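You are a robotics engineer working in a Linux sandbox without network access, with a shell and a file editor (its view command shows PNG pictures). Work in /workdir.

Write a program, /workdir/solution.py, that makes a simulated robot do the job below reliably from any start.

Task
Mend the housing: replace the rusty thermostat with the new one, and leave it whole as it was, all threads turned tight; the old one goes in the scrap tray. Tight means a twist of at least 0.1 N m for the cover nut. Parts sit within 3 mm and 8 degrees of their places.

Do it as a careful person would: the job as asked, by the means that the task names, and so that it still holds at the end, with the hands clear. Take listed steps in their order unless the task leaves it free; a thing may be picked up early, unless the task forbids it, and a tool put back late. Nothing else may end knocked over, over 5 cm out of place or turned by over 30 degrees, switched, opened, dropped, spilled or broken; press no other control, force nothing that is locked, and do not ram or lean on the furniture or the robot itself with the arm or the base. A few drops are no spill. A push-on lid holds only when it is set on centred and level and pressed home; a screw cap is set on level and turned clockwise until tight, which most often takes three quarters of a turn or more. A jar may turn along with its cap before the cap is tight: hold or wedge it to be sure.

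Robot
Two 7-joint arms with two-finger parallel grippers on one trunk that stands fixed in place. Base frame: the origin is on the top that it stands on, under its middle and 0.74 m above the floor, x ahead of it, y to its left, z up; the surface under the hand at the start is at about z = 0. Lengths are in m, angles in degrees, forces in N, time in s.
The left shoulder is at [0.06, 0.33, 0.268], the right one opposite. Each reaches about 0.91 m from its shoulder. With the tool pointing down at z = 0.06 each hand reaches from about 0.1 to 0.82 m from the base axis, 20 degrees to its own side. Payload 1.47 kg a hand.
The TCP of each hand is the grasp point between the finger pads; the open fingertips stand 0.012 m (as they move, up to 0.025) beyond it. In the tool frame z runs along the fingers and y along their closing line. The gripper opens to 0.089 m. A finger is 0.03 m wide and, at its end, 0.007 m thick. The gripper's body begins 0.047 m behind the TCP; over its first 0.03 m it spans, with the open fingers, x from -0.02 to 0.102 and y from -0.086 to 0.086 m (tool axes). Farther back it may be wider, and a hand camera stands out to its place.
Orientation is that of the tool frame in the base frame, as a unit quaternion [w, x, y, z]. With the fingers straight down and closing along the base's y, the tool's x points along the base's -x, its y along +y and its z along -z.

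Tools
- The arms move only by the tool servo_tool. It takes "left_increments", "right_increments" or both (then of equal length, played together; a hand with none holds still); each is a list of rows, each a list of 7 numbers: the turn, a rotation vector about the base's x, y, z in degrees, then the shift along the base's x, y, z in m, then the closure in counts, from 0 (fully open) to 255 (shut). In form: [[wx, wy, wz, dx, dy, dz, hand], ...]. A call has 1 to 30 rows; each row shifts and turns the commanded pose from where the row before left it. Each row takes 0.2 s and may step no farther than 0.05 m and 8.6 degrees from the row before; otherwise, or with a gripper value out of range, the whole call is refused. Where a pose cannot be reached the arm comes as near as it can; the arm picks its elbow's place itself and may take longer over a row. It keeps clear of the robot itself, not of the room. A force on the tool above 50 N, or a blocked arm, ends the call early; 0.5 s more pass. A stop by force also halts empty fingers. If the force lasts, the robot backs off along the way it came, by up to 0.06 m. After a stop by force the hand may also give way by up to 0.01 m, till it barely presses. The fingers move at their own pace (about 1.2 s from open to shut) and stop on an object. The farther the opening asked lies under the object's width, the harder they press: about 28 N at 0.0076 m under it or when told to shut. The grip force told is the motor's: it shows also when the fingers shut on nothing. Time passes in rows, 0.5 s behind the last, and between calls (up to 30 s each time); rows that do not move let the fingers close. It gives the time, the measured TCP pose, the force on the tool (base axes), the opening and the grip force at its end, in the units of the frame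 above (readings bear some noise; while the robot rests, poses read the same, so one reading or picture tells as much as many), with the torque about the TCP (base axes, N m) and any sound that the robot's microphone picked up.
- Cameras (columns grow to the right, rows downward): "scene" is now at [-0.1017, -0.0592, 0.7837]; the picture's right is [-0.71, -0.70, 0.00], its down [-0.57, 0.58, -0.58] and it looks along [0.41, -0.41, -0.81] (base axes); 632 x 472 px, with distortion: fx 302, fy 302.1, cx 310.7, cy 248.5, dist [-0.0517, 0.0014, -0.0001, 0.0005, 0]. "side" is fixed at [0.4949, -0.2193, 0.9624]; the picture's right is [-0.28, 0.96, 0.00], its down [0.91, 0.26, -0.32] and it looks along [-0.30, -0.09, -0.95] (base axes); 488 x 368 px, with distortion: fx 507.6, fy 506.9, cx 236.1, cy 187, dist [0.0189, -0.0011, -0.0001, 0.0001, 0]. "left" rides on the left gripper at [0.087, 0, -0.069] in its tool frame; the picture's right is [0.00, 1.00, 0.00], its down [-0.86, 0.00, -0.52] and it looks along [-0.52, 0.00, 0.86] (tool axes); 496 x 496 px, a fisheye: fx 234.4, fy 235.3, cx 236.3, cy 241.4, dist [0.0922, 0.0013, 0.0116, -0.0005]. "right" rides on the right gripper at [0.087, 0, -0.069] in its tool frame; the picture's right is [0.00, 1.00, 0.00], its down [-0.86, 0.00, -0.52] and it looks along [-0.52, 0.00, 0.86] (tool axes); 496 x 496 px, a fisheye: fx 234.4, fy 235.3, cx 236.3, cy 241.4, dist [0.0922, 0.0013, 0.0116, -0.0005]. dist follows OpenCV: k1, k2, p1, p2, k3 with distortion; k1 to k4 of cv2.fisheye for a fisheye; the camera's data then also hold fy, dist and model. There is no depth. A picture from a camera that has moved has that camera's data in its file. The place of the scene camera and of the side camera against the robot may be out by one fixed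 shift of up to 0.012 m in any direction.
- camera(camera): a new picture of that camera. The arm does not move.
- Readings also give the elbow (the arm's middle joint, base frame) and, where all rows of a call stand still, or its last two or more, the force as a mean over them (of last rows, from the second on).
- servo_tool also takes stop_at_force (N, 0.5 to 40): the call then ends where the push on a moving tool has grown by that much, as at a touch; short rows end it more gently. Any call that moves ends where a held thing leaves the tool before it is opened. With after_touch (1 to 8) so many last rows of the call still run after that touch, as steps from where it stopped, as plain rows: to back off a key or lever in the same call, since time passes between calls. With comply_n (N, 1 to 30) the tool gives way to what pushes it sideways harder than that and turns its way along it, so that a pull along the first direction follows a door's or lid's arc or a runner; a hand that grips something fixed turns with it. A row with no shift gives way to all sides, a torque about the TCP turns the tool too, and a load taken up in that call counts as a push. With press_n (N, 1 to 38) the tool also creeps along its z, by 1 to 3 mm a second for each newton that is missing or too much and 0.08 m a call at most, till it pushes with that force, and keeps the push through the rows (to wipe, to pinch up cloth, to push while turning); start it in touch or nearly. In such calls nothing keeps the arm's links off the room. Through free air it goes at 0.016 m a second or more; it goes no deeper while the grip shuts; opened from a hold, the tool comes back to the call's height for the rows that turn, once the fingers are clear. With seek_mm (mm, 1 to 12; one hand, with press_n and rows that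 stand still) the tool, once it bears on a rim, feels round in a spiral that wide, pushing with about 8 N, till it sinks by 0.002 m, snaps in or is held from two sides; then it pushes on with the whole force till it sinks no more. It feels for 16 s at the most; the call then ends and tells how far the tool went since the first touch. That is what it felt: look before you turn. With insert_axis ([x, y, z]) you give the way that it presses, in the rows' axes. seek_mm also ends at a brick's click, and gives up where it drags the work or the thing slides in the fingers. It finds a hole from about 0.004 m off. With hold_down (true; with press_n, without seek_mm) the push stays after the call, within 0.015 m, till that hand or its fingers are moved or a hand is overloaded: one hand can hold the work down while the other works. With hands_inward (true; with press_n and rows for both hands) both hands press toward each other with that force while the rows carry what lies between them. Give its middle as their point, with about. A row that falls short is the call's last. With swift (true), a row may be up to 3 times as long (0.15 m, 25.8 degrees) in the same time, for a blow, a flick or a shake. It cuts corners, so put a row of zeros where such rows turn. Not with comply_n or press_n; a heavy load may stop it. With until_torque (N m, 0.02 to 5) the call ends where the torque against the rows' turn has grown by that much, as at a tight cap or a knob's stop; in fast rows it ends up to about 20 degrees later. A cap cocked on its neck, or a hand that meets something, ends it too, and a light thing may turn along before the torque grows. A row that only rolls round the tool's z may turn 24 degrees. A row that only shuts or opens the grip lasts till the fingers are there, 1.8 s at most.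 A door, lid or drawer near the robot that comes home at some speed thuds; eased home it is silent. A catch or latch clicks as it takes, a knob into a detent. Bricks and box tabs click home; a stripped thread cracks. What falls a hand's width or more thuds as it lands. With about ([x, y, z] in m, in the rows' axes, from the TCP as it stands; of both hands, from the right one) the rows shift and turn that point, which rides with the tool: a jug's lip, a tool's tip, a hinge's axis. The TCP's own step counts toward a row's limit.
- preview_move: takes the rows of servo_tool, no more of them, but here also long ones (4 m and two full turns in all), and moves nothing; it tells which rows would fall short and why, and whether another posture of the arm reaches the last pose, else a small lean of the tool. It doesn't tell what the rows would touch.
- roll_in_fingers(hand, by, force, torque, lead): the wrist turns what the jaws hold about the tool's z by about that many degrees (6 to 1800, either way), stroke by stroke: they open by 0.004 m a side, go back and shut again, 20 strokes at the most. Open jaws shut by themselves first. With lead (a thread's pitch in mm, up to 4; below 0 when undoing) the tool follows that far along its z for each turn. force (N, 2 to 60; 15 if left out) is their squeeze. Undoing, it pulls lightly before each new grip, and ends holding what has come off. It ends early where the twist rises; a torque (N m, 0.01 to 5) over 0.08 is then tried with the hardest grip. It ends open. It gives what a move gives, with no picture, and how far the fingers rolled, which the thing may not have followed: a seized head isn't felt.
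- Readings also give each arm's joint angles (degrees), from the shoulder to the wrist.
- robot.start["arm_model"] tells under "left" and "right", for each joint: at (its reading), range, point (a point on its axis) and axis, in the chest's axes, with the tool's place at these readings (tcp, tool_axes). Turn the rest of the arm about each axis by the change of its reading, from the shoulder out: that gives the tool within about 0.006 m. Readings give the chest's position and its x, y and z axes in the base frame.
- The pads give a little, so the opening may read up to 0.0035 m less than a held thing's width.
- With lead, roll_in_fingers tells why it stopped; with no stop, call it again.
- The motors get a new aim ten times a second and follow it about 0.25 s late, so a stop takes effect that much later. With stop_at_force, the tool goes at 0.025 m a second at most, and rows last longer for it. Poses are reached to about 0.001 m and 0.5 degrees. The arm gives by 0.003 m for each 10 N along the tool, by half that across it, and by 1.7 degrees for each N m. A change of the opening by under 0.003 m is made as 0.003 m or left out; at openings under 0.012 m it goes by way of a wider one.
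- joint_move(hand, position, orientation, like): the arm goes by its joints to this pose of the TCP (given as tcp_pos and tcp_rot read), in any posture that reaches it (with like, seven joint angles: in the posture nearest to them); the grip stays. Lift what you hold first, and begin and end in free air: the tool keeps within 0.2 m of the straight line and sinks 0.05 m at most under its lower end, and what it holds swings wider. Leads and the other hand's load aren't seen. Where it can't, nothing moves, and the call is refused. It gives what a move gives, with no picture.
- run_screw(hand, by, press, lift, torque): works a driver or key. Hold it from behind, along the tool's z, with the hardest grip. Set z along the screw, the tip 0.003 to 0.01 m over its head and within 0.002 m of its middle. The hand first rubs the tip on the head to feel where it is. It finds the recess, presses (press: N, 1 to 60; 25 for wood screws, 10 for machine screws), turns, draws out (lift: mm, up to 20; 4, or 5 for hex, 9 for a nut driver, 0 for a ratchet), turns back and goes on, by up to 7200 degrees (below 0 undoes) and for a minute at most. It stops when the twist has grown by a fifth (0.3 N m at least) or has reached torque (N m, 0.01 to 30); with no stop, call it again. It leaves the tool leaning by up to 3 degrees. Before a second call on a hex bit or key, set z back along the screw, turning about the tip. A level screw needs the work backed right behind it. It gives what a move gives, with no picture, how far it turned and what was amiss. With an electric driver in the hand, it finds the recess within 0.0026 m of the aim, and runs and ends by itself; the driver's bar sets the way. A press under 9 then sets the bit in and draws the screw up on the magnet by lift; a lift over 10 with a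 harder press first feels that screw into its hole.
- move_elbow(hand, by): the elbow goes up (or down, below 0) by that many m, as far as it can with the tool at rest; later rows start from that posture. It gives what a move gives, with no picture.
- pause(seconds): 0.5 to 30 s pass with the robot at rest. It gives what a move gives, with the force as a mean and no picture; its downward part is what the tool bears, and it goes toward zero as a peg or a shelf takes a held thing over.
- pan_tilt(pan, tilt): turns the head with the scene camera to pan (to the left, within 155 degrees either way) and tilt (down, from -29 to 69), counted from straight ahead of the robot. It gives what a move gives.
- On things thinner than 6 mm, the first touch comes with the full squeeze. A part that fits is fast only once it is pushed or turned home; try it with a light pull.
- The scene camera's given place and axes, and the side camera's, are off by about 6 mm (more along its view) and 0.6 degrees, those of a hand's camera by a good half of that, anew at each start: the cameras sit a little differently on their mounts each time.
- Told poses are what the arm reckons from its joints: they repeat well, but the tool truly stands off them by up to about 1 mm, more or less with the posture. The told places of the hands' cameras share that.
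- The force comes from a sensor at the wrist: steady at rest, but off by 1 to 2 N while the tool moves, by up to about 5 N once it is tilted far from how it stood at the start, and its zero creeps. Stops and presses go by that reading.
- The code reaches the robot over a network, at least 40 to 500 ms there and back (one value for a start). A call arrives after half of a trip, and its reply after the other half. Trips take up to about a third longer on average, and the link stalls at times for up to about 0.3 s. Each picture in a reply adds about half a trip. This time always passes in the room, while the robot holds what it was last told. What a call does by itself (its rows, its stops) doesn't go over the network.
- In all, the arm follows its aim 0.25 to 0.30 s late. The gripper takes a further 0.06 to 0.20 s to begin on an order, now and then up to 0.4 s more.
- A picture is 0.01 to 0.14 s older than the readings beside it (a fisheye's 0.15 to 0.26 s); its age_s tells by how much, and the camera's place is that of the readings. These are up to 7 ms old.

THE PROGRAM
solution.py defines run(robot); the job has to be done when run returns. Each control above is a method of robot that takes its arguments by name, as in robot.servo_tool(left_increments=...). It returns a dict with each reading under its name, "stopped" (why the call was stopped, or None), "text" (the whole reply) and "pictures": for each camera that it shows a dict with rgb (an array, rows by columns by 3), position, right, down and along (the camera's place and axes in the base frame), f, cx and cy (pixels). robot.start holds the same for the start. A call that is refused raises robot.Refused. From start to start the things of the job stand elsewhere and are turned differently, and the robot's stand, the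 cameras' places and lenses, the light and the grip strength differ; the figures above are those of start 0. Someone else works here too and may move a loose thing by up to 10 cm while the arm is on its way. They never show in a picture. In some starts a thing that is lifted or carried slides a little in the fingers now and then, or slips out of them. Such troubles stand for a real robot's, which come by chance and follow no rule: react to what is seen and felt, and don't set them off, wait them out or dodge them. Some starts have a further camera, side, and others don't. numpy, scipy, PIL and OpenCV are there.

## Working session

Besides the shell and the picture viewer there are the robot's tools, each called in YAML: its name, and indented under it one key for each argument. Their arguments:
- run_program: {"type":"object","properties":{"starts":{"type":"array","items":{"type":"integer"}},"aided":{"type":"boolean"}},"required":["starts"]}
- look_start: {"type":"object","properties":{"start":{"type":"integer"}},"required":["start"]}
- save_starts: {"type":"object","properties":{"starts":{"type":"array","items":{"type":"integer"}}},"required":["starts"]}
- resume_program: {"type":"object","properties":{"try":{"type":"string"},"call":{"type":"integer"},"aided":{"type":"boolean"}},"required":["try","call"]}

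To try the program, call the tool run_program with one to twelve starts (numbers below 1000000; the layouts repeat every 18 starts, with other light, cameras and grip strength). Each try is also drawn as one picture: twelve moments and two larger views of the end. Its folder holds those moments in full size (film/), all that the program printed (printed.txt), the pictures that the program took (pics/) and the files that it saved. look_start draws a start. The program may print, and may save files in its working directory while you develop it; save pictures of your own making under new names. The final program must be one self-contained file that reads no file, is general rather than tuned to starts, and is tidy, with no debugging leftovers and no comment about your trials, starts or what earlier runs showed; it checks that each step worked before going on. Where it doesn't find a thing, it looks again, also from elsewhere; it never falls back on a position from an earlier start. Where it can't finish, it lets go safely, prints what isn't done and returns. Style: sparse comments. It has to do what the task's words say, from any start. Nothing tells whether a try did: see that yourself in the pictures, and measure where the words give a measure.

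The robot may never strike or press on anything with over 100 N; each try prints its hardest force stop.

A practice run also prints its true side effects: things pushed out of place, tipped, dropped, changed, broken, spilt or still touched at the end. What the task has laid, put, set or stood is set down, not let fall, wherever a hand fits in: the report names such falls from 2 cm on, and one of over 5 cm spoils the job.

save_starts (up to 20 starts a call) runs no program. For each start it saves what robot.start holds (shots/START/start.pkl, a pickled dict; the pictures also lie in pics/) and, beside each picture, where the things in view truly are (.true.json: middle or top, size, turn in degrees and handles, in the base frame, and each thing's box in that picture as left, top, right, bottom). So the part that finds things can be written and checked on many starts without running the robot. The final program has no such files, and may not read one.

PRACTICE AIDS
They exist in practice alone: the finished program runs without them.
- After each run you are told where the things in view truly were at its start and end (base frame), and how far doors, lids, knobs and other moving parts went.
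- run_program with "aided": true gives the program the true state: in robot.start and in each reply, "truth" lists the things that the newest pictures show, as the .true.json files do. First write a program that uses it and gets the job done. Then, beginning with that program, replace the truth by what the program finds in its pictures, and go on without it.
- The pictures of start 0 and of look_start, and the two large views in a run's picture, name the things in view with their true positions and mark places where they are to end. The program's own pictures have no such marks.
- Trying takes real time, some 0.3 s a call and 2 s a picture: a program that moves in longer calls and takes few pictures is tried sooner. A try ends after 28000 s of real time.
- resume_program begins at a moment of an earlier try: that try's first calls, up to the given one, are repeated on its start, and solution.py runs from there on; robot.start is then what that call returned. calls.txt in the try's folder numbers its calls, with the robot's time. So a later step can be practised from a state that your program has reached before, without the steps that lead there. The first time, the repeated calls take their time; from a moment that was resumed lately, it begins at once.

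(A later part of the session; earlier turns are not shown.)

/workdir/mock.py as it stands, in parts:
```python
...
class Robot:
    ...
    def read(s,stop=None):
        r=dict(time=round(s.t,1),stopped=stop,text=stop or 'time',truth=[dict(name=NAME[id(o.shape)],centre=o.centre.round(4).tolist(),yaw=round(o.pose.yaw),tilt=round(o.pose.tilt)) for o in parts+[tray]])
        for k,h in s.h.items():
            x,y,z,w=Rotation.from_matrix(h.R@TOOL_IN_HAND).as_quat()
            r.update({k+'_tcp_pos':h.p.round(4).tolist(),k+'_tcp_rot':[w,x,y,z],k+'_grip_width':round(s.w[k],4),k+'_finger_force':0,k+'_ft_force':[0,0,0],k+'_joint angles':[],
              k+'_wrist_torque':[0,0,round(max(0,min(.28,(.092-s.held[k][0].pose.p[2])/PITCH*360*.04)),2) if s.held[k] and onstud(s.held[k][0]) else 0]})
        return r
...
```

```bash
cd /workdir && cat parts/70_job.py dev.py build.py
```

```text
LOOKOUTS = [[(0.28, 0.34, -90), (0.28, 0.06, 0)], [(0.4, 0.15, -170), (0.28, 0.3, 90)], [(0.2, 0.1, -90), (0.4, 0.5, -90)]]
TIGHT = 0.18


def closed_housing(pose):
    return [Thing(HOUSING, pose), Part("cover", COVER, pose @ flat(z=COVER_SEAT))] + [
        Part("nut", NUT, pose @ flat(x, 0, NUT_SEAT, 30)) for x in STUDS]


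class Job(Handler):
    def __init__(self, robot):
        super().__init__(robot)
        self.tray = self.cover = self.old = self.new = self.nuts = None

    def find_housing(self, views):
        """The housing's pose or None. Corrects each camera's mount roughly on the way."""
        def trial(pose, arm):
            things, copies = closed_housing(pose), [copy.copy(view) for view in views[arm]]
            whole = fit(things, copies, [], SLIDING, MOUNT_PLAY, reaches=WIDE)
            return min(whole, likeness(things[1:], copies, things[:1])), things[0].pose, copies[0].mount

        stances, spots = spun(Pose(), 10, 180), grid((0.3, 0), (0.25, 0.65), 0.01)
        trials = [trial(pose, arm) for arm in views for pose in guesses(HOUSING, stances, spots, views[arm], [])]
        pose = max([(ALIKE, None), *trials], key=lambda result: result[0])[1]
        for arm in views if pose else ():
            alike, _, mount = trial(pose, arm)
            if alike > ALIKE:
                arm.mount = mount
            for view in views[arm]:
                view.pose = view.told @ arm.mount
        return pose

    def make_out(self, pose, views):
        """Find the other things round the housing. Tells whether all are there."""
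        def find(shape, step, spots, play=SLIDING):
            found = seek(shape, spun(Pose(), step, shape.period), spots, views, self.around(), play)
            return found and Thing(shape, found)

        housing, self.cover, *self.nuts = closed_housing(pose)
        self.old = Part("rusty thermostat", OLD, pose @ flat(z=THERMOSTAT_SEAT, yaw=90))
        self.things, self.parts = [housing], [self.cover, self.old, *self.nuts]
        for view in views:
            self.bare |= view.sees(TABLE, []) & (sample(view.colours["wood"], view.project(TABLE)) > 0.5)
        table = grid((0.27, 0), (0.3, 0.7), 0.009)
        leaflet = find(LEAFLET, 5, grid(pose.p, 0.4, 0.015), (0.02, 0.02, 0, 0, 0, 5))
        self.tray, rack = find(TRAY, 10, table), find(RACK, 10, grid(pose.p, 0.25, 0.008))
        self.things += filter(None, (leaflet, self.tray, rack))
        new = find(NEW, 20, table, LOOSE)
        self.new = new and Part("new thermostat", NEW, new.pose, steady=False)
        note("found", [t and (t.pose.p.round(4), round(t.pose.yaw, 1), round(likeness([t], views, self.around(t)), 2)) for t in (housing, leaflet, self.tray, rack, new)])
        return leaflet and self.tray and self.new

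    def survey(self):
        views = {}
        for lookouts in LOOKOUTS:
            for arm in self.arms:
                self.use(arm)
                for view in self.look_from(flat(x, y * arm.outward, CRUISE, yaw * arm.outward) for x, y, yaw in lookouts):
                    views.setdefault(arm, []).append(view)
            pose = self.find_housing(views)
            if pose and self.make_out(pose, sum(views.values(), [])):
                break
        for name, thing in (("housing", self.cover), ("scrap tray", self.tray), ("new thermostat", self.new)):
            if not thing:
                raise Trouble(f"the {name} is nowhere to be seen")
        self.housing = self.things[0]
        self.parts.append(self.new)

    def stud_under(self, nut):
        """Where along the housing the stud is that the nut sits on, or None."""
        on = self.housing.pose.inverse() @ nut.pose
        return next((x for x in STUDS if np.linalg.norm(on.p - [x, 0, 0.096]) < 0.007 and on.tilt < 15), None)

    def room_to_turn(self, nut, pose):
        """Take up an arm that can work a nut there. Gives the nut's pose at a stroke's clockwise end, and its span."""
        def effort(arm):
            return abs(apart(pose.p, arm.shoulder) - 0.43) + 0.1 * (arm is not self.arm)

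        for arm, span in itertools.product(sorted(self.arms, key=effort), (180, 120)):
            self.use(arm)
            for low in sorted(spun(pose, 60), key=lambda low: abs(arm.heading(low @ flat(yaw=span / 2)))):
                hands = [low @ flat(yaw=yaw) @ nut.grips[0] for yaw in range(-15, span + 1, 15)]
                if (arm.heading(hands[0]) + span < 150 and self.can_work_at(hands[0], nut)
                        and all(self.is_clear(hand, nut.opening, 0.001, nut) for hand in hands)
                        and arm.can_follow(*self.way_to(hands[0]), hands[-1])):
                    return low, span
        raise Trouble("no hand has room to turn the nut")

    def grip_on_stud(self, nut, yaw):
        arm, x = self.arm, self.stud_under(nut)
        nut.pose = flat(*nut.pose.p, yaw)
        arm.raise_elbow()
        arm.fingers(nut.opening)
        self.refit_housing(self.inspect(nut, nut.grips[0]))
        note("nut on stud", (self.housing.pose.inverse() @ nut.pose).p * 1e3, nut.pose.yaw - yaw)
        nut.pose = flat(*self.housing.pose([x, 0, nut.pose.p[2]]), nut.pose.yaw)
        self.take(nut, nut.grips[0])

    def is_threaded(self):
        """Try the held nut with a light pull."""
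        before = self.arm.aim
        stopped = self.arm.feel(0.005, 5, 0.0005)
        if stopped and self.arm.width < 0.5 * self.load.width:
            raise Trouble("the nut has slipped out")
        if stopped:
            self.arm.move(before)
        return bool(stopped)

    def regrip(self, nut, by):
        self.load = None
        self.arm.fingers(nut.opening)
        if self.arm.screw(by):
            raise Trouble("the hand met something while turning back")
        self.clamp(nut)
        self.load = nut

    def take_off_nut(self, nut):
        if self.stud_under(nut) is not None:
            low, span = self.room_to_turn(nut, flat(*nut.pose.p, nut.pose.yaw))
            self.grip_on_stud(nut, low.yaw)
            while True:
                if self.arm.screw(span) or nut.pose.p[2] > THREAD_START + 0.003:
                    raise Trouble("the nut does not come off")
                nut.pose = nut.pose @ flat(z=PITCH * span / 360)
                if nut.pose.p[2] > THREAD_START - 0.0004 and not self.is_threaded():
                    break
                self.regrip(nut, -span)
            self.lift()
        if self.load or apart(nut.pose.p, self.housing.pose.p) < 0.07:
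            self.park(nut)

    def start_nut(self, nut, x):
        """Set the nut on the stud and turn it till the thread has caught."""
        def catches():
            self.arm.screw(-span)
            if self.is_threaded():
                return True
            self.arm.screw(span)
            return False

        low, span = self.room_to_turn(nut, self.housing.pose @ flat(x, 0, THREAD_START, 30))
        place, view = self.fetch(nut, [low @ flat(yaw=span)], [self.arm])
        self.refit_housing([view])
        place = flat(*self.housing.pose([x, 0, THREAD_START]), place.yaw)
        self.lower(place, FEELING_ROUND[:7], catches)
        self.let_go()
        nut.pose, nut.steady = place @ flat(z=-PITCH * span / 360), True

    def tighten(self, nut):
        low, span = self.room_to_turn(nut, flat(*nut.pose.p, nut.pose.yaw))
        arm = self.arm
        arm.wait()
        slack = arm.twist
        self.grip_on_stud(nut, low.yaw + span)
        while not arm.screw(-span, 22.5 if nut.pose.p[2] > NUT_SEAT + PITCH else 8, until_torque=0.08):
            nut.pose = nut.pose @ flat(z=-PITCH * span / 360)
            if nut.pose.p[2] < NUT_SEAT - PITCH:
                raise Trouble("the nut does not come tight")
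            self.regrip(nut, span)
        twists = []
        while len(twists) < 8 and max(twists, default=0) < TIGHT:
            if twists:
                arm.screw(-2)
            arm.wait()
            twists.append(arm.twist - slack)
        note("tight", twists, nut.pose.p[2])
        self.let_go()
        nut.pose = flat(*nut.pose.p[:2], NUT_SEAT, nut.pose.yaw)
        if max(twists) < 0.13:
            raise Trouble("the nut does not come tight")
        self.check_seated(nut, flat(self.stud_under(nut), 0, NUT_SEAT), self.look())

    def put_on_nut(self, nut):
        if self.stud_under(nut) is None:
            self.start_nut(nut, STUDS[self.nuts.index(nut)])
        self.tighten(nut)

    def check_seated(self, part, seat, view):
        self.refit_housing([view])
        self.locate(part, [view])
        off = (self.housing.pose @ seat).inverse() @ part.pose
        note("seated", part.name, off.p * 1e3, off.yaw)
        if np.linalg.norm(off.p) > 0.002 or part.shape is not NUT and abs(wrap(off.yaw, 180)) > 5:
            raise Trouble(f"the {part.name} does not sit right")

    def seat(self, part, seat):
        place, view = self.fetch(part, spun(self.housing.pose @ seat, 180))
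        self.refit_housing([view])
        self.check_seated(part, seat, self.set_down(Pose(self.housing.pose(seat.p), place.R), FEELING_ROUND))

    def take_off_cover(self, cover):
        if apart(cover.pose.p, self.housing.pose.p) < 0.1:
            self.park(cover)

    def note_seat(self, old):
        """The new thermostat is to sit as the old one does."""
        self.arm.fingers(FULL_OPENING)
        views = list(self.look_from(self.ring_round(old.centre, 0.14, (-50, 50))))
        self.refit_housing(views)
        self.locate(old, views)
        self.thermostat_seat = flat(z=THERMOSTAT_SEAT, yaw=old.pose.yaw - self.housing.pose.yaw)

    def is_scrapped(self, old):
        x, y, _ = self.tray.pose.inverse()(old.centre)
        return abs(x) < 0.05 and abs(y) < 0.035 and old.foot < 0.012

    def find_tray(self, views):
        stances, scene = spun(Pose(R=self.tray.pose.R), 10, 180), self.around(self.tray)
        more = self.look_from(self.ring_round(self.tray.pose.p, 0.28, (0, -90, 90)))
        for view in itertools.chain(views, more):
            pose = seek(TRAY, stances, grid(self.tray.pose.p, 0.15, 0.01), [view], scene, SLIDING)
            if pose:
                moved, self.tray.pose = apart(pose.p, self.tray.pose.p), pose
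                return moved
        raise Trouble("the scrap tray is nowhere to be seen")

    def scrap(self, old):
        if self.is_scrapped(old):
            return
        place, view = self.fetch(old, spun(self.tray.pose @ flat(z=0.004), 30))
        if self.find_tray([view]) > 0.01:
            place, view = self.fetch(old, spun(self.tray.pose @ flat(z=0.004), 30))
        self.find_tray([self.set_down(place)])
        if not self.is_scrapped(old):
            raise Trouble("the rusty thermostat missed the tray")

    def back_off(self):
        """Get the hand clear after a mishap; it keeps only what comes along freely."""
        arm = self.arm
        arm.wait()
        if self.load and (arm.width < 0.5 * self.load.width or arm.feel(0.05, 8)):
            self.load = None
        if not self.load:
            arm.fingers(min(FULL_OPENING, max(arm.opening, arm.width + 0.01 * (arm.opening == SHUT))))
            arm.feel(0.05, 10, 0.005)

    def persist(self, step, part):
        """Do a step; after a mishap, find the part again and start the step anew from there."""
        for attempt in itertools.count():
            try:
                if attempt:
                    self.back_off()
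                    if self.load:
                        part.pose = self.arm.pose @ self.hold
                        self.park(part)
                    else:
                        self.search(part)
                return step(part)
            except Trouble as trouble:
                note("TROUBLE", trouble)
                if attempt == 2:
                    raise

    def steps(self):
        yield from (("take a nut off", self.take_off_nut, nut) for nut in self.nuts)
        yield "take the cover off", self.take_off_cover, self.cover
        yield "see how the rusty thermostat sits", self.note_seat, self.old
        yield "scrap the rusty thermostat", self.scrap, self.old
        yield "seat the new thermostat", lambda new: self.seat(new, self.thermostat_seat), self.new
        yield "put the cover on", lambda cover: self.seat(cover, flat(z=COVER_SEAT)), self.cover
        yield from (("put a nut on and tighten it", self.put_on_nut, nut) for nut in self.nuts)


def run(robot):
    job = Job(robot)
    try:
        job.survey()
        for name, step, part in job.steps():
            note("STEP", name)
            job.persist(step, part)
        job.go(job.arm.rest)
        print("done")
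    except Trouble as trouble:
        print("Stopped:", trouble)


import pickle as _pk, time as _tm, builtins as _bi, traceback as _tb
_LOG = open('log.txt', 'w')
def _log(*a):
    _LOG.write(' '.join(str(x) for x in a) + '\n'); _LOG.flush()
def print(*a):
    _log('##', *a); _bi.print(*a)
np.set_printoptions(precision=2, suppress=True, linewidth=200)
def note(*a):
    _log('>>', *[round(float(x), 3) if isinstance(x, (float, np.floating)) else x for x in a])
_JOB = []
_init = Bench.__init__
def _new_init(s, robot):
    _init(s, robot); _JOB.append(s)
Bench.__init__ = _new_init
_locate = Bench.locate
def _new_locate(s, part, views):
    before = part.centre
    try:
        _locate(s, part, views)
    finally:
        note('locate', part.name, part.centre * 1e3, 'yaw', part.pose.yaw, 'tilt', part.pose.tilt, 'moved', (part.centre - before) * 1e3, 'alike', likeness([part], views, s.around(part)), 'col', colour_match(part.shape, part.pose, views))
Bench.locate = _new_locate
_SHAPES = {id(v): k for k, v in list(globals().items()) if isinstance(v, Shape)}
def _world(side):
    if not _JOB: return None
    j = _JOB[0]; a = [a for a in j.arms if a.side == side][0]
    return dict(mount=(a.mount.p, a.mount.R), things=[(_SHAPES[id(t.shape)], P.p, P.R, t is j.load) for t in j.around() for P in [a.pose @ j.hold if t is j.load else t.pose]])
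_NAMES = {'cover nut': 'nut', 'outlet cover': 'cover', 'rusty thermostat': 'old', 'new thermostat': 'new', 'scrap tray': 'tray'}
class _Spy:
    def __init__(s, robot):
        s._r = robot; s.start = robot.start; s.Refused = robot.Refused; s.n = 0; s.last = robot.start; s.seen = set(); s.t0 = _tm.time()
    def __getattr__(s, name):
        def call(**k):
            r = getattr(s._r, name)(**k); s.n += 1
            side = k.get('hand') or k.get('camera') or ('left' if 'left_increments' in k else 'right')
            opt = {a: b for a, b in k.items() if 'increments' not in a and a not in ('hand', 'camera')}
            rows = k.get(side + '_increments')
            if name == 'camera':
                state = {a: b for a, b in s.last.items() if a not in ('pictures', 'text', 'truth', 'arm_model')}
                P = dict(r['pictures'][side]); P['png'] = cv2.imencode('.png', P.pop('rgb'))[1]
                _pk.dump(dict(pic=P, state=state, side=side, truth=r.get('truth'), world=_world(side)), open('p%03d.pkl' % s.n, 'wb'))
                _log(s.n, 'camera', side)
            elif name == 'preview_move':
                _log(s.n, 'preview', side, r['text'][:170].replace('\n', ' '))
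            else:
                s.last = r
                if side not in ('left', 'right'): side = 'right'
                P = hand_pose(r, side)
                extra = [l for l in r['text'].split('\n') if not l.startswith(('time', 'left_', 'right_', 'chest', 'head', 'left joints', 'right joints'))]
                _log(s.n, name[:5], side[0], 'n%d g%d' % (len(rows), rows[-1][6]) if rows else '', opt or '', 't', r['time'], r[side + '_tcp_pos'], 'yaw %.1f tilt %.1f' % (P.yaw, P.tilt),
                     'F', r[side + '_ft_force'], 'Tz', r[side + '_wrist_torque'][2], 'w', r[side + '_grip_width'], r[side + '_finger_force'],
                     'j', [round(x) for x in r[side + '_joint angles']], ' | '.join(extra))
            if r.get('truth'):
                s.truth = r['truth']
                now = {(_NAMES[t['name']], tuple(t['centre']), t['yaw'], t['tilt']) for t in r['truth'] if t['name'] in _NAMES}
                for t in sorted(now - s.seen): _log('      T', *t)
                names = {t[0] for t in now}
                s.seen = now | {t for t in s.seen if t[0] not in names}
            return r
        return call
_run = run
def run(robot):
    spy = _Spy(robot)
    try:
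        _run(spy)
    except Exception:
        _log(_tb.format_exc()); raise
    finally:
        _log('REAL', round(_tm.time() - spy.t0), 'CPU', round(_tm.process_time()))
import sys,glob
args=sys.argv[1:]
src='\n\n'.join(open(f).read().rstrip('\n')+'\n' for f in sorted(glob.glob('parts/*.py')))
open('core.py','w').write(src)
for a in args:
    if a.endswith('.py'): src+='\n\n'+open(a).read()
if 'dev' in args: src+=open('dev.py').read()
open('solution.py','w').write(src)
```

```bash
cd /workdir && python3 build.py dev && python3 -c "import ast;ast.parse(open('solution.py').read())" && ls runs | tail -5; df -h . | tail -1
```

```text
014_start6
014_start7
014_start8
015_start1
015_start14
/dev/vda        252G  2.1G   80G   3% /
```

run_program:
  starts: [1,14,0,2]
  aided: true

```text
start 1: the program ran to its end; ended at 556 s after 374 calls; force stops 0; side effects: none; picture: runs/016_start1/film.png
truly, at the start (base frame, m): new thermostat middle [0.329, 0.091, 0.025], turned 167.0 degrees; outlet cover middle [0.26, -0.02, 0.093], turned -90.0 degrees; cover nut middle [0.26, 0.028, 0.099], turned -90.0 degrees; cover nut middle [0.26, -0.068, 0.099], turned -90.0 degrees; rusty thermostat middle [0.26, -0.02, 0.057], turned -90.0 degrees; stat scrap top [0.209, -0.229, 0.004], turned -92.0 degrees; thermostat housing leaflet middle [0.497, 0.053, 0.133], turned -84.0 degrees; scrap tray middle [0.209, -0.229, 0.018], turned -92.0 degrees
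truly, at the end (base frame, m): new thermostat middle [0.26, -0.02, 0.057], turned -88.0 degrees; outlet cover middle [0.406, -0.287, 0.031], turned -117.0 degrees; cover nut middle [0.14, 0.03, 0.007], turned 0.0 degrees; cover nut middle [0.35, -0.15, 0.007], turned 0.0 degrees; rusty thermostat middle [0.208, -0.229, 0.028], turned -122.0 degrees; stat scrap top [0.209, -0.229, 0.004], turned -92.0 degrees; scrap tray middle [0.209, -0.229, 0.018], turned -92.0 degrees; thermostat housing leaflet middle [0.497, 0.053, 0.133], turned -84.0 degrees
Stopped: the left hand finds no way

start 14: the program ran to its end; ended at 479 s after 295 calls; force stops 0; side effects: none; picture: runs/016_start14/film.png
truly, at the start (base frame, m): new thermostat middle [0.076, -0.174, 0.024], turned -43.0 degrees; outlet cover middle [0.21, -0.17, 0.093], turned -90.0 degrees; cover nut middle [0.21, -0.122, 0.099], turned -90.0 degrees; cover nut middle [0.21, -0.218, 0.099], turned -90.0 degrees; rusty thermostat middle [0.21, -0.17, 0.057], turned -90.0 degrees; stat scrap top [0.207, -0.366, 0.004], turned -121.0 degrees; thermostat housing leaflet middle [0.521, -0.216, 0.133], turned -87.0 degrees; scrap tray middle [0.207, -0.366, 0.018], turned -121.0 degrees
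truly, at the end (base frame, m): new thermostat middle [0.076, -0.174, 0.024], turned -43.0 degrees; outlet cover middle [0.35, 0.09, 0.031], turned -60.0 degrees; cover nut middle [0.321, -0.121, 0.007], turned 30.0 degrees; cover nut middle [0.321, -0.18, 0.007], turned -1.0 degrees; rusty thermostat middle [0.206, -0.368, 0.028], turned -150.0 degrees; stat scrap top [0.207, -0.366, 0.004], turned -121.0 degrees; scrap tray middle [0.207, -0.366, 0.018], turned -121.0 degrees; thermostat housing leaflet middle [0.521, -0.216, 0.133], turned -87.0 degrees
Stopped: the left hand finds no way

start 0: the program ran to its end; ended at 809 s after 507 calls; force stops 0; side effects: none; picture: runs/016_start0/film.png
truly, at the start (base frame, m): new thermostat middle [0.278, -0.062, 0.024], turned 173.0 degrees; outlet cover middle [0.26, -0.32, 0.093], turned -90.0 degrees; cover nut middle [0.26, -0.272, 0.099], turned -90.0 degrees; cover nut middle [0.26, -0.368, 0.099], turned -90.0 degrees; rusty thermostat middle [0.26, -0.32, 0.057], turned -90.0 degrees; stat scrap top [0.188, -0.544, 0.004], turned -98.0 degrees; thermostat housing leaflet middle [0.512, -0.252, 0.133], turned -76.0 degrees; flange nut middle [0.257, 0.101, 0.007], turned -90.0 degrees; red banded camshaft middle [0.383, 0.22, 0.033], turned -90.0 degrees; flange nut middle [0.257, 0.147, 0.007], turned -90.0 degrees; flange nut middle [0.207, 0.101, 0.007], turned -90.0 degrees; blue banded camshaft middle [0.319, 0.22, 0.033], turned -90.0 degrees; flange nut middle [0.207, 0.147, 0.007], turned -90.0 degrees; scrap tray middle [0.188, -0.544, 0.018], turned -98.0 degrees
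truly, at the end (base frame, m): new thermostat middle [0.261, -0.32, 0.057], turned 90.0 degrees; outlet cover middle [0.261, -0.32, 0.093], turned -90.0 degrees; cover nut middle [0.26, -0.272, 0.099], turned 83.0 degrees; cover nut middle [0.26, -0.368, 0.099], turned 82.0 degrees; rusty thermostat middle [0.186, -0.549, 0.028], turned -158.0 degrees; stat scrap top [0.188, -0.544, 0.004], turned -98.0 degrees; scrap tray middle [0.188, -0.544, 0.018], turned -98.0 degrees
done

start 2: the program ran to its end; ended at 537 s after 459 calls; force stops 0; side effects: stat old is still touched; picture: runs/016_start2/film.png
truly, at the start (base frame, m): new thermostat middle [0.304, 0.069, 0.032], turned 136.0 degrees; outlet cover middle [0.26, -0.02, 0.093], turned -90.0 degrees; cover nut middle [0.26, 0.028, 0.099], turned -90.0 degrees; cover nut middle [0.26, -0.068, 0.099], turned -90.0 degrees; rusty thermostat middle [0.26, -0.02, 0.057], turned -90.0 degrees; stat scrap top [0.193, -0.219, 0.004], turned -63.0 degrees; thermostat housing leaflet middle [0.52, -0.107, 0.133], turned -70.0 degrees; scrap tray middle [0.193, -0.219, 0.018], turned -63.0 degrees; flange nut middle [0.257, 0.401, 0.007], turned -90.0 degrees; flange nut middle [0.207, 0.401, 0.007], turned -90.0 degrees
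truly, at the end (base frame, m): new thermostat middle [0.304, 0.069, 0.032], turned 136.0 degrees; outlet cover middle [0.379, -0.27, 0.031], turned -150.0 degrees; cover nut middle [0.14, 0.029, 0.007], turned 0.0 degrees; cover nut middle [0.35, -0.15, 0.007], turned 0.0 degrees; rusty thermostat middle [0.14, -0.121, 0.073], turned 179.0 degrees; stat scrap top [0.193, -0.219, 0.004], turned -63.0 degrees; scrap tray middle [0.193, -0.219, 0.018], turned -63.0 degrees; thermostat housing leaflet middle [0.52, -0.107, 0.133], turned -70.0 degrees
Stopped: the left hand finds no way
```

```bash
cd /workdir; grep '^>>\|^##\|^REAL' runs/016_start0/log.txt | cut -c1-400
```

```text
>> found [(array([ 0.26, -0.32,  0.  ]), 89.9, np.float64(0.69)), (array([ 0.51, -0.25,  0.  ]), -76.1, np.float64(0.61)), (array([ 0.19, -0.55,  0.  ]), 81.9, np.float64(0.82)), (array([ 0.27, -0.15,  0.  ]), -0.1, np.float64(0.79)), (array([ 0.28, -0.06,  0.  ]), 84.3, np.float64(0.68))]
>> STEP take a nut off
>> locate nut [ 260.17 -367.75   98.5 ] yaw 53.346 tilt 0.0 moved [ 0.11  0.05 -0.  ] alike 0.597 col [0.71]
>> nut on stud [-47.95  -0.11  92.  ] -6.568
>> hold nut 0.596 0.571 [-0.05 -0.    0.46] [ 0.    2.41 -0.17]
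>> park 0 49
>> lower nut [0. 0. 0.] -0.1 [-0.32 -0.34 -0.1 ]
>> locate nut [ 379.98 -360.17    6.5 ] yaw 149.868 tilt 0.0 moved [-0.02 -0.17  0.  ] alike 0.697 col [0.71]
>> STEP take a nut off
>> locate nut [ 260.22 -272.09   98.5 ] yaw 118.988 tilt 0.0 moved [ 0.12  0.16 -0.  ] alike 0.668 col [0.72]
>> nut on stud [48.16 -0.12 92.  ] -1.101
>> hold nut 0.639 0.599 [-0.07 -0.    0.55] [ 0.    2.35 -0.4 ]
>> park 0 49
>> lower nut [0. 0. 0.] 0.299 [ 1.11 -0.06  0.3 ]
>> locate nut [ 380.89 -300.22    6.5 ] yaw 119.445 tilt 0.0 moved [ 0.89 -0.22  0.  ] alike 0.683 col [0.71]
>> STEP take the cover off
>> locate cover [ 260.3  -319.84   93.  ] yaw 89.597 tilt 0.0 moved [0.33 0.21 0.  ] alike 0.628 col [0.73]
>> hold cover 0.729 0.526 [0.13 0.   0.96] [ 0.01 -0.    0.01]
>> park 0 380
>> lower cover [0. 0. 0.] -0.1 [ 0.38 -0.1  -0.1 ]
>> locate cover [ 379.91 -479.85   31.  ] yaw 59.74 tilt 0.0 moved [-0.09  0.15  0.  ] alike 0.723 col [0.69]
>> STEP see how the rusty thermostat sits
>> locate rusty thermostat [ 260.01 -319.96   57.  ] yaw -179.951 tilt 0.0 moved [-0.31 -0.04  0.  ] alike 0.668 col [0.83]
>> STEP scrap the rusty thermostat
>> locate rusty thermostat [ 259.85 -320.09   57.  ] yaw -179.621 tilt 0.0 moved [-0.15 -0.13 -0.  ] alike 0.624 col [0.88]
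>> hold rusty thermostat 0.638 0.602 [ 0.12 -0.    0.81] [-0.   -2.43 -0.32]
>> lower rusty thermostat [0. 0. 0.] 0.4 [ 0.09 -0.78  0.4 ]
>> locate rusty thermostat [ 185.79 -548.69   28.  ] yaw 111.113 tilt 0.0 moved [ 0.04 -0.68  0.  ] alike 0.689 col [0.84]
>> STEP seat the new thermostat
>> locate new thermostat [278.03 -61.98  24.  ] yaw -97.013 tilt 0.0 moved [ 1.1  -0.87 -0.55] alike 0.788 col [0.83]
>> hold new thermostat 0.744 0.716 [ 0.14 -0.    0.16] [ 0.   -1.74  0.04]
>> lower new thermostat [0. 0. 0.] 1.001 [-0.02  0.06  1.  ]
>> locate new thermostat [ 260.56 -319.98   57.  ] yaw -179.001 tilt 0.0 moved [-0.11 -0.23  0.  ] alike 0.687 col [0.88]
>> locate new thermostat [ 260.57 -319.97   57.  ] yaw -179.653 tilt 0.0 moved [0.4  0.07 0.  ] alike 0.682 col [0.88]
>> seated new thermostat [-0.28  0.16 -0.  ] 0.125
>> STEP put the cover on
>> locate cover [ 379.87 -479.94   31.  ] yaw 59.695 tilt 0.0 moved [-0.04 -0.08  0.  ] alike 0.719 col [0.72]
>> hold cover 0.705 0.609 [ 0.01 -0.    0.62] [-0.22  0.    0.  ]
>> lower cover [0. 0. 0.] 0.602 [ 0.35 -0.48  0.6 ]
>> locate cover [ 260.99 -320.17   93.  ] yaw 89.596 tilt 0.0 moved [ 0.55 -0.45  0.  ] alike 0.639 col [0.74]
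>> locate cover [ 260.99 -320.17   93.  ] yaw 89.608 tilt 0.0 moved [0.12 0.12 0.  ] alike 0.639 col [0.74]
>> seated cover [-0.33 -0.67  0.  ] -0.253
>> STEP put a nut on and tighten it
>> locate nut [ 379.7  -360.48    6.5 ] yaw 151.013 tilt 0.0 moved [-0.28 -0.31  0.  ] alike 0.744 col [0.71]
>> hold nut 0.501 0.499 [ 0.01 -0.    0.19] [-0.    0.16 -0.17]
>> lower nut [0. 0. 0.] 0.098 [-0.14 -0.12  0.1 ]
>> locate nut [ 260.83 -367.68  105.57] yaw -116.82 tilt 0.0 moved [ 0.51 -0.06 -0.  ] alike 0.535 col [0.86]
>> nut on stud [-48.06  -0.51  99.07] -356.693
>> tight [-0.04, -0.02, 0.01, 0.07, 0.16999999999999998, 0.24] 0.092
>> locate nut [ 261.16 -367.89   98.5 ] yaw -121.679 tilt 0.0 moved [ 1.19 -0.03 -0.  ] alike 0.546 col [0.82]
>> seated nut [-0.48 -1.15  0.  ] 148.488
>> STEP put a nut on and tighten it
>> locate nut [ 380.87 -300.11    6.5 ] yaw 119.534 tilt 0.0 moved [-0.02  0.11  0.  ] alike 0.743 col [0.71]
>> hold nut 0.559 0.499 [ 0.05 -0.    0.54] [-0.   -0.04 -0.21]
>> lower nut [0. 0. 0.] 0.001 [ 0.16 -0.46  0.  ]
>> locate nut [ 260.02 -271.51  105.57] yaw -60.374 tilt 0.0 moved [-0.01  0.1   0.  ] alike 0.611 col [0.86]
>> nut on stud [48.1   0.01 99.07] -360.16
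>> tight [-0.009999999999999998, 0.05, 0.06, 0.08, 0.19999999999999998] 0.093
>> locate nut [ 260.29 -272.     98.5 ] yaw 112.164 tilt 0.0 moved [ 0.35 -0.09  0.  ] alike 0.641 col [0.71]
>> seated nut [ 0.04 -0.23  0.  ] 22.461
## done
REAL 913 CPU 18
```

```bash
cd /workdir && grep '^>>\|^##\|^REAL' runs/016_start1/log.txt | cut -c1-400; tail -22 runs/016_start1/log.txt | cut -c1-300
```

```text
>> found [(array([ 0.26, -0.02,  0.  ]), 90.1, np.float64(0.67)), (array([0.5 , 0.05, 0.  ]), -84.2, np.float64(0.64)), (array([ 0.21, -0.23,  0.  ]), 88.0, np.float64(0.6)), None, (array([0.33, 0.09, 0.  ]), 74.2, np.float64(0.61))]
>> STEP take a nut off
>> locate nut [260.04 -67.69  98.5 ] yaw 120.127 tilt 0.0 moved [ 0.01  0.05 -0.  ] alike 0.637 col [0.83]
>> nut on stud [-47.95  -0.01  92.  ] -0.052
>> hold nut 0.675 0.538 [-0.03  0.    0.59] [ 0.    1.54 -0.27]
>> park 0 49
>> lower nut [0. 0. 0.] -0.8 [ 0.53  0.45 -0.8 ]
>> locate nut [ 351.15 -149.33    6.5 ] yaw -148.685 tilt 0.0 moved [ 1.15  0.67 -0.  ] alike 0.72 col [0.75]
>> STEP take a nut off
>> locate nut [260.55  28.5   98.5 ] yaw 179.799 tilt 0.0 moved [ 0.34  0.3  -0.  ] alike 0.63 col [0.86]
>> nut on stud [48.3  -0.33 92.  ] 0.138
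>> hold nut 0.506 0.489 [-0.    0.    0.35] [-0.   -0.95  0.13]
>> park 0 49
>> lower nut [0. 0. 0.] -0.2 [ 0.2   0.24 -0.2 ]
>> locate nut [140.23  31.11   6.5 ] yaw -88.035 tilt 0.0 moved [ 0.23  1.11 -0.  ] alike 0.636 col [0.71]
>> STEP take the cover off
>> locate cover [259.77 -19.39  93.  ] yaw 90.03 tilt 0.0 moved [-0.15  0.48  0.  ] alike 0.634 col [0.73]
>> TROUBLE the right hand finds no way
>> hold cover 0.694 0.573 [-0.   -0.    0.85] [0.19 0.33 0.16]
>> park 6 356
>> lower cover [0. 0. 0.] -0.402 [ 0.    0.48 -0.4 ]
>> locate cover [ 379.4  -239.62   31.  ] yaw 60.359 tilt 0.0 moved [-0.6   0.38  0.  ] alike 0.685 col [0.73]
>> STEP see how the rusty thermostat sits
>> locate rusty thermostat [259.84 -19.71  57.  ] yaw -178.423 tilt 0.0 moved [-0.04 -0.22 -0.  ] alike 0.613 col [0.9]
>> STEP scrap the rusty thermostat
>> locate rusty thermostat [260.34 -20.16  57.  ] yaw -179.522 tilt 0.0 moved [ 0.5  -0.46  0.  ] alike 0.567 col [0.88]
>> hold rusty thermostat 0.605 0.53 [0.28 0.   0.99] [-0.   -1.29 -0.07]
>> lower rusty thermostat [0. 0. 0.] 0.301 [-0.02 -0.41  0.3 ]
>> locate rusty thermostat [ 208.19 -228.72   28.  ] yaw 147.578 tilt 0.0 moved [-0.21  0.33 -0.  ] alike 0.616 col [0.75]
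>> STEP seat the new thermostat
>> locate new thermostat [329.16  90.66  25.48] yaw 77.009 tilt 12.413 moved [-0.15 -0.78  0.25] alike 0.704 col [0.86]
>> hold new thermostat 0.693 0.66 [0.35 0.   0.32] [ 0.   -1.03  0.4 ]
>> lower new thermostat [0. 0. 0.] 0.431 [0.25 0.02 0.43]
>> locate new thermostat [260.74 -20.3   57.  ] yaw -178.467 tilt 0.0 moved [ 0.37 -0.38  0.  ] alike 0.68 col [0.88]
>> locate new thermostat [260.74 -20.31  57.  ] yaw -178.463 tilt 0.0 moved [0.03 0.04 0.  ] alike 0.68 col [0.88]
>> seated new thermostat [-0.38  0.35 -0.  ] 0.151
>> STEP put the cover on
>> locate cover [ 379.4  -239.62   31.  ] yaw 60.359 tilt 0.0 moved [0. 0. 0.] alike 0.04 col [0.01]
>> TROUBLE the cover is not where it was
>> TROUBLE the left hand finds no way
>> TROUBLE the left hand finds no way
## Stopped: the left hand finds no way
REAL 579 CPU 19
357 preview left every row is in reach
358 servo l n12 g0  t 537.0 [0.3793, -0.2396, 0.1703] yaw 9.5 tilt 0.5 F [-0.2, 0.2, -0.3] Tz 0.0 w 0.0887 0.1 j [36, 46, 40, 69, -29, 74, -96] 
359 pause r  {'seconds': 0.5} t 538.1 [0.2997, -0.5798, 0.3801] yaw 135.1 tilt 0.1 F [0.3, -0.1, 0.0] Tz -0.02 w 0.0887 0.2 j [-25, -26, -16, 115, -7, 90, 6] 
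360 camera left
361 preview left every row is in reach
362 servo l n16 g0  t 542.3 [0.3795, -0.2399, 0.1697] yaw 119.6 tilt 0.1 F [-0.2, 0.3, -0.4] Tz 0.0 w 0.0887 0.0 j [47, 42, 21, 69, -14, 72, 8] 
363 pause r  {'seconds': 0.5} t 543.4 [0.2997, -0.5798, 0.3801] yaw 135.1 tilt 0.1 F [0.2, -0.1, 0.0] Tz -0.02 w 0.0887 0.1 j [-25, -26, -16, 115, -7, 90, 6] 
364 camera left
365 preview left every row is in reach
366 servo l n16 g0  t 547.5 [0.3789, -0.2394, 0.1704] yaw -131.0 tilt 0.2 F [-0.3, 0.1, -0.6] Tz -0.01 w 0.0887 0.0 j [60, 40, 2, 70, -1, 71, 110] 
367 pause r  {'seconds': 0.5} t 548.6 [0.2997, -0.5798, 0.3801] yaw 135.1 tilt 0.1 F [0.3, 0.0, -0.2] Tz -0.01 w 0.0887 0.0 j [-25, -26, -16, 115, -7, 90, 6] 
368 camera left
369 preview left left hand would fall short: row 2, 3 (row 2: the arm is stretched; short by 0.059 m and 0.0 degrees; another posture of the arm reaches the last pose)
>> TROUBLE the left hand finds no way
370 pause r  {'seconds': 0.5} t 551.8 [0.2997, -0.5798, 0.3801] yaw 135.1 tilt 0.1 F [0.3, -0.1, 0.0] Tz -0.01 w 0.0887 0.0 j [-25, -26, -16, 115, -7, 90, 6] 
371 servo l n1 g0  t 552.6 [0.3789, -0.2395, 0.1705] yaw -131.1 tilt 0.2 F [-0.4, 0.1, -0.3] Tz 0.0 w 0.0887 0.1 j [60, 40, 2, 70, -1, 71, 110] 
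372 servo l n10 g0 {'stop_at_force': 10} t 555.3 [0.3789, -0.2395, 0.2209] yaw -131.1 tilt 0.2 F [-0.2, -0.1, -0.8] Tz 0.0 w 0.0887 0.0 j [60, 39, 2, 62, -1, 78, 110] 
373 servo l n1 g0  t 556.1 [0.379, -0.2395, 0.2207] yaw -131.1 tilt 0.2 F [-0.1, 0.0, -0.8] Tz 0.0 w 0.0887 0.0 j [60, 39, 2, 62, -1, 78, 110] 
374 preview left left hand would fall short: row 2, 3 (row 2: the arm is stretched; short by 0.061 m and 0.0 degrees; another posture of the arm reaches the last pose)
>> TROUBLE the left hand finds no way
## Stopped: the left hand finds no way
REAL 579 CPU 19
```

View /workdir/runs/016_start0/film.png

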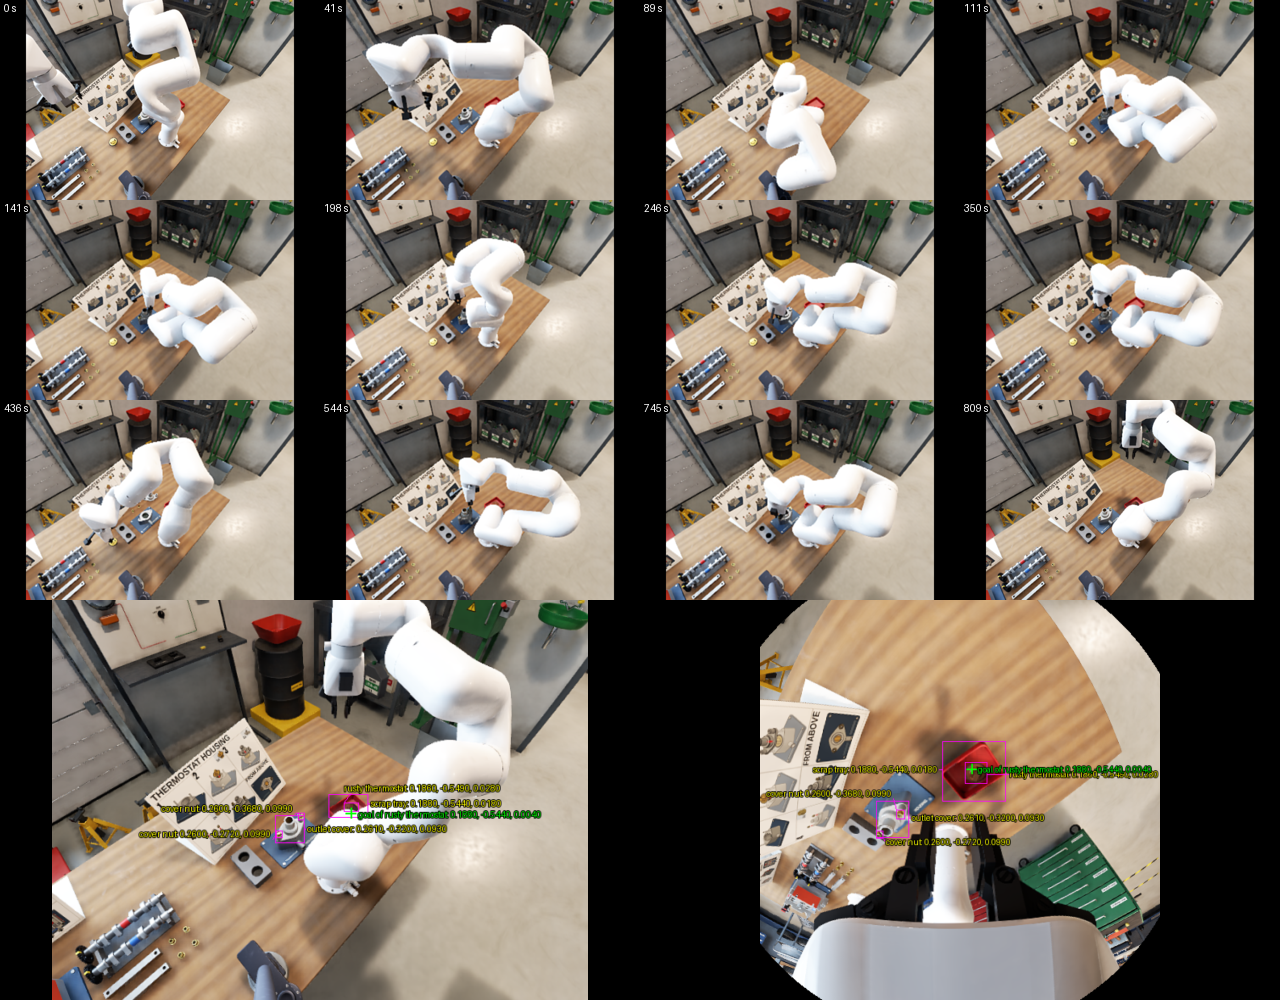

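```bash
cd /workdir; grep -n -B22 -A6 'TROUBLE the right hand finds' runs/016_start1/log.txt | cut -c1-260; echo ......; grep -n -B16 -A3 'TROUBLE the cover is not' runs/016_start1/log.txt | cut -c1-260
```

```text
259-196 camera right
260->> locate nut [140.23  31.11   6.5 ] yaw -88.035 tilt 0.0 moved [ 0.23  1.11 -0.  ] alike 0.636 col [0.71]
261->> STEP take the cover off
262-197 preview right every row is in reach
263-198 preview right every row is in reach
264-199 move_ r  {'by': 0.2} t 350.1 [0.1399, 0.0299, 0.078] yaw -89.8 tilt 0.1 F [0.1, -0.5, -0.6] Tz -0.01 w 0.0245 0.1 j [28, -5, 50, 149, 7, 34, -18] right hand out of reach, approached as far as the arm can: row 1
265-200 servo r n1 g132  t 351.4 [0.1399, 0.0299, 0.0779] yaw -89.8 tilt 0.1 F [0.1, -0.4, -0.5] Tz -0.01 w 0.0432 0.1 j [28, -5, 50, 149, 7, 34, -18] 
266-201 preview right every row is in reach
267-202 servo r n8 g132  t 353.7 [0.2604, -0.0204, 0.1702] yaw -120.0 tilt 0.1 F [0.2, -0.4, -0.2] Tz -0.02 w 0.0432 0.1 j [20, -19, 36, 142, 13, 54, -14] 
268-203 pause r  {'seconds': 0.5} t 354.8 [0.26, -0.0202, 0.1701] yaw -119.9 tilt 0.1 F [0.0, -0.5, -0.3] Tz -0.02 w 0.0432 0.0 j [20, -19, 36, 142, 13, 54, -14] 
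269-204 camera right
270->> locate cover [259.77 -19.39  93.  ] yaw 90.03 tilt 0.0 moved [-0.15  0.48  0.  ] alike 0.634 col [0.73]
271-205 servo r n1 g132  t 356.1 [0.2596, -0.0186, 0.1503] yaw -119.9 tilt 0.3 F [-0.1, -0.5, -0.5] Tz -0.01 w 0.0432 0.1 j [20, -16, 37, 144, 12, 50, -12] 
272-206 servo r n2 g132  t 357.1 [0.2604, -0.0191, 0.1504] yaw -119.9 tilt 0.3 F [0.1, -0.6, -0.2] Tz -0.02 w 0.0432 0.0 j [20, -16, 37, 144, 12, 50, -13] 
273-207 servo r n2 g132  t 358.2 [0.2601, -0.0198, 0.1501] yaw -119.9 tilt 0.3 F [0.3, -0.3, -0.3] Tz -0.01 w 0.0432 0.1 j [20, -16, 37, 144, 12, 50, -13] 
274-208 servo r n2 g132  t 359.2 [0.2597, -0.0196, 0.1503] yaw -119.9 tilt 0.3 F [0.0, -0.5, -0.3] Tz 0.0 w 0.0432 0.0 j [20, -16, 37, 144, 12, 50, -13] 
275-209 servo r n10 g132 {'stop_at_force': 5} t 361.9 [0.2599, -0.0199, 0.12] yaw -119.9 tilt 0.3 F [0.1, -0.4, -0.2] Tz -0.01 w 0.0432 0.0 j [19, -12, 38, 146, 10, 44, -11] 
276-210 servo r n1 g255  t 363.3 [0.2596, -0.0197, 0.1203] yaw -120.2 tilt 0.4 F [0.4, -0.7, 0.1] Tz -0.03 w 0.032 27.9 j [19, -12, 38, 147, 11, 43, -11] 
277-211 servo r n17 g255 {'stop_at_force': 12} t 367.3 [0.2594, -0.0192, 0.1696] yaw -120.2 tilt 0.4 F [0.3, -0.3, -2.0] Tz 0.0 w 0.032 28.0 j [21, -19, 35, 143, 13, 53, -13] 
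278-      T cover (0.26, -0.02, 0.142) -90.0 0
279-212 preview right right hand would fall short: row 4, 5 (row 4: the arm would meet the other arm; short by 0.031 m and 4.0 degrees; another posture of the arm reaches the last pose)
280-213 preview right right hand would fall short: row 6, 7 (row 6: the arm would meet the other arm; short by 0.052 m and 0.0 degrees; another posture of the arm reaches the last pose)
281:>> TROUBLE the right hand finds no way
282-214 pause r  {'seconds': 0.5} t 368.7 [0.2593, -0.0193, 0.1693] yaw -120.2 tilt 0.4 F [0.1, -0.3, -2.0] Tz -0.01 w 0.032 27.7 j [21, -19, 35, 143, 13, 53, -13] 
283-215 servo r n25 g255 {'stop_at_force': 8} t 374.4 [0.2593, -0.0192, 0.2194] yaw -120.1 tilt 0.4 F [0.3, -0.1, -2.1] Tz -0.01 w 0.032 27.4 j [20, -23, 34, 137, 14, 63, -15] 
284-      T cover (0.26, -0.02, 0.192) -90.0 0
285-216 preview right every row is in reach
286-217 preview right right hand would fall short: row 4, 5, 6 (row 4: the arm would meet the other arm; short by 0.024 m and 3.0 degrees; another posture of the arm reaches the last pose)
287-218 preview right right hand would fall short: row 5, 6, 7 (row 5: the arm would meet the other arm; short by 0.031 m and 0.0 degrees; another posture of the arm reaches the last pose)
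......
449-343 pause r  {'seconds': 0.5} t 519.4 [0.2997, -0.5798, 0.3801] yaw 135.1 tilt 0.1 F [0.4, -0.1, -0.1] Tz -0.02 w 0.0887 0.0 j [-25, -26, -16, 115, -7, 90, 6] 
450-344 camera left
451->> locate new thermostat [260.74 -20.3   57.  ] yaw -178.467 tilt 0.0 moved [ 0.37 -0.38  0.  ] alike 0.68 col [0.88]
452->> locate new thermostat [260.74 -20.31  57.  ] yaw -178.463 tilt 0.0 moved [0.03 0.04 0.  ] alike 0.68 col [0.88]
453->> seated new thermostat [-0.38  0.35 -0.  ] 0.151
454->> STEP put the cover on
455-345 preview left every row is in reach
456-346 preview left every row is in reach
457-347 move_ l  {'by': 0.2} t 521.1 [0.2609, -0.0197, 0.1414] yaw -178.4 tilt 0.2 F [-0.4, 0.2, -0.4] Tz 0.0 w 0.0225 0.0 j [38, -6, 22, 139, 3, 47, 59] left hand out of reach, approached as far as the arm can: row 1
458-348 servo l n1 g132  t 522.5 [0.2609, -0.0197, 0.1414] yaw -178.4 tilt 0.2 F [-0.3, 0.2, -0.4] Tz -0.01 w 0.0425 0.1 j [38, -6, 22, 139, 3, 47, 59] 
459-349 preview left every row is in reach
460-350 servo l n14 g132  t 526.3 [0.379, -0.24, 0.1082] yaw 90.6 tilt 0.1 F [-0.6, 0.3, -0.7] Tz 0.0 w 0.0425 0.0 j [43, 46, 26, 74, -21, 65, -18] 
461-      T cover (0.406, -0.287, 0.031) -117.0 0
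462-351 pause r  {'seconds': 0.5} t 527.5 [0.2997, -0.5798, 0.3801] yaw 135.1 tilt 0.1 F [0.3, 0.0, 0.0] Tz -0.01 w 0.0887 0.2 j [-25, -26, -16, 116, -7, 90, 6] 
463-352 camera left
464->> locate cover [ 379.4  -239.62   31.  ] yaw 60.359 tilt 0.0 moved [0. 0. 0.] alike 0.04 col [0.01]
465:>> TROUBLE the cover is not where it was
466-353 pause r  {'seconds': 0.5} t 528.7 [0.2997, -0.5798, 0.3801] yaw 135.1 tilt 0.1 F [0.3, -0.1, -0.2] Tz -0.01 w 0.0887 0.1 j [-25, -26, -16, 115, -7, 90, 6] 
467-354 servo l n1 g132  t 529.6 [0.3793, -0.2397, 0.1089] yaw 90.6 tilt 0.3 F [-0.4, 0.3, -0.2] Tz 0.0 w 0.0425 0.0 j [43, 46, 26, 75, -21, 64, -18] 
468-355 servo l n10 g132 {'stop_at_force': 10} t 532.2 [0.3788, -0.2399, 0.1595] yaw 90.6 tilt 0.3 F [-0.4, 0.5, -0.7] Tz 0.0 w 0.0425 0.1 j [43, 43, 27, 71, -20, 70, -19] 
```

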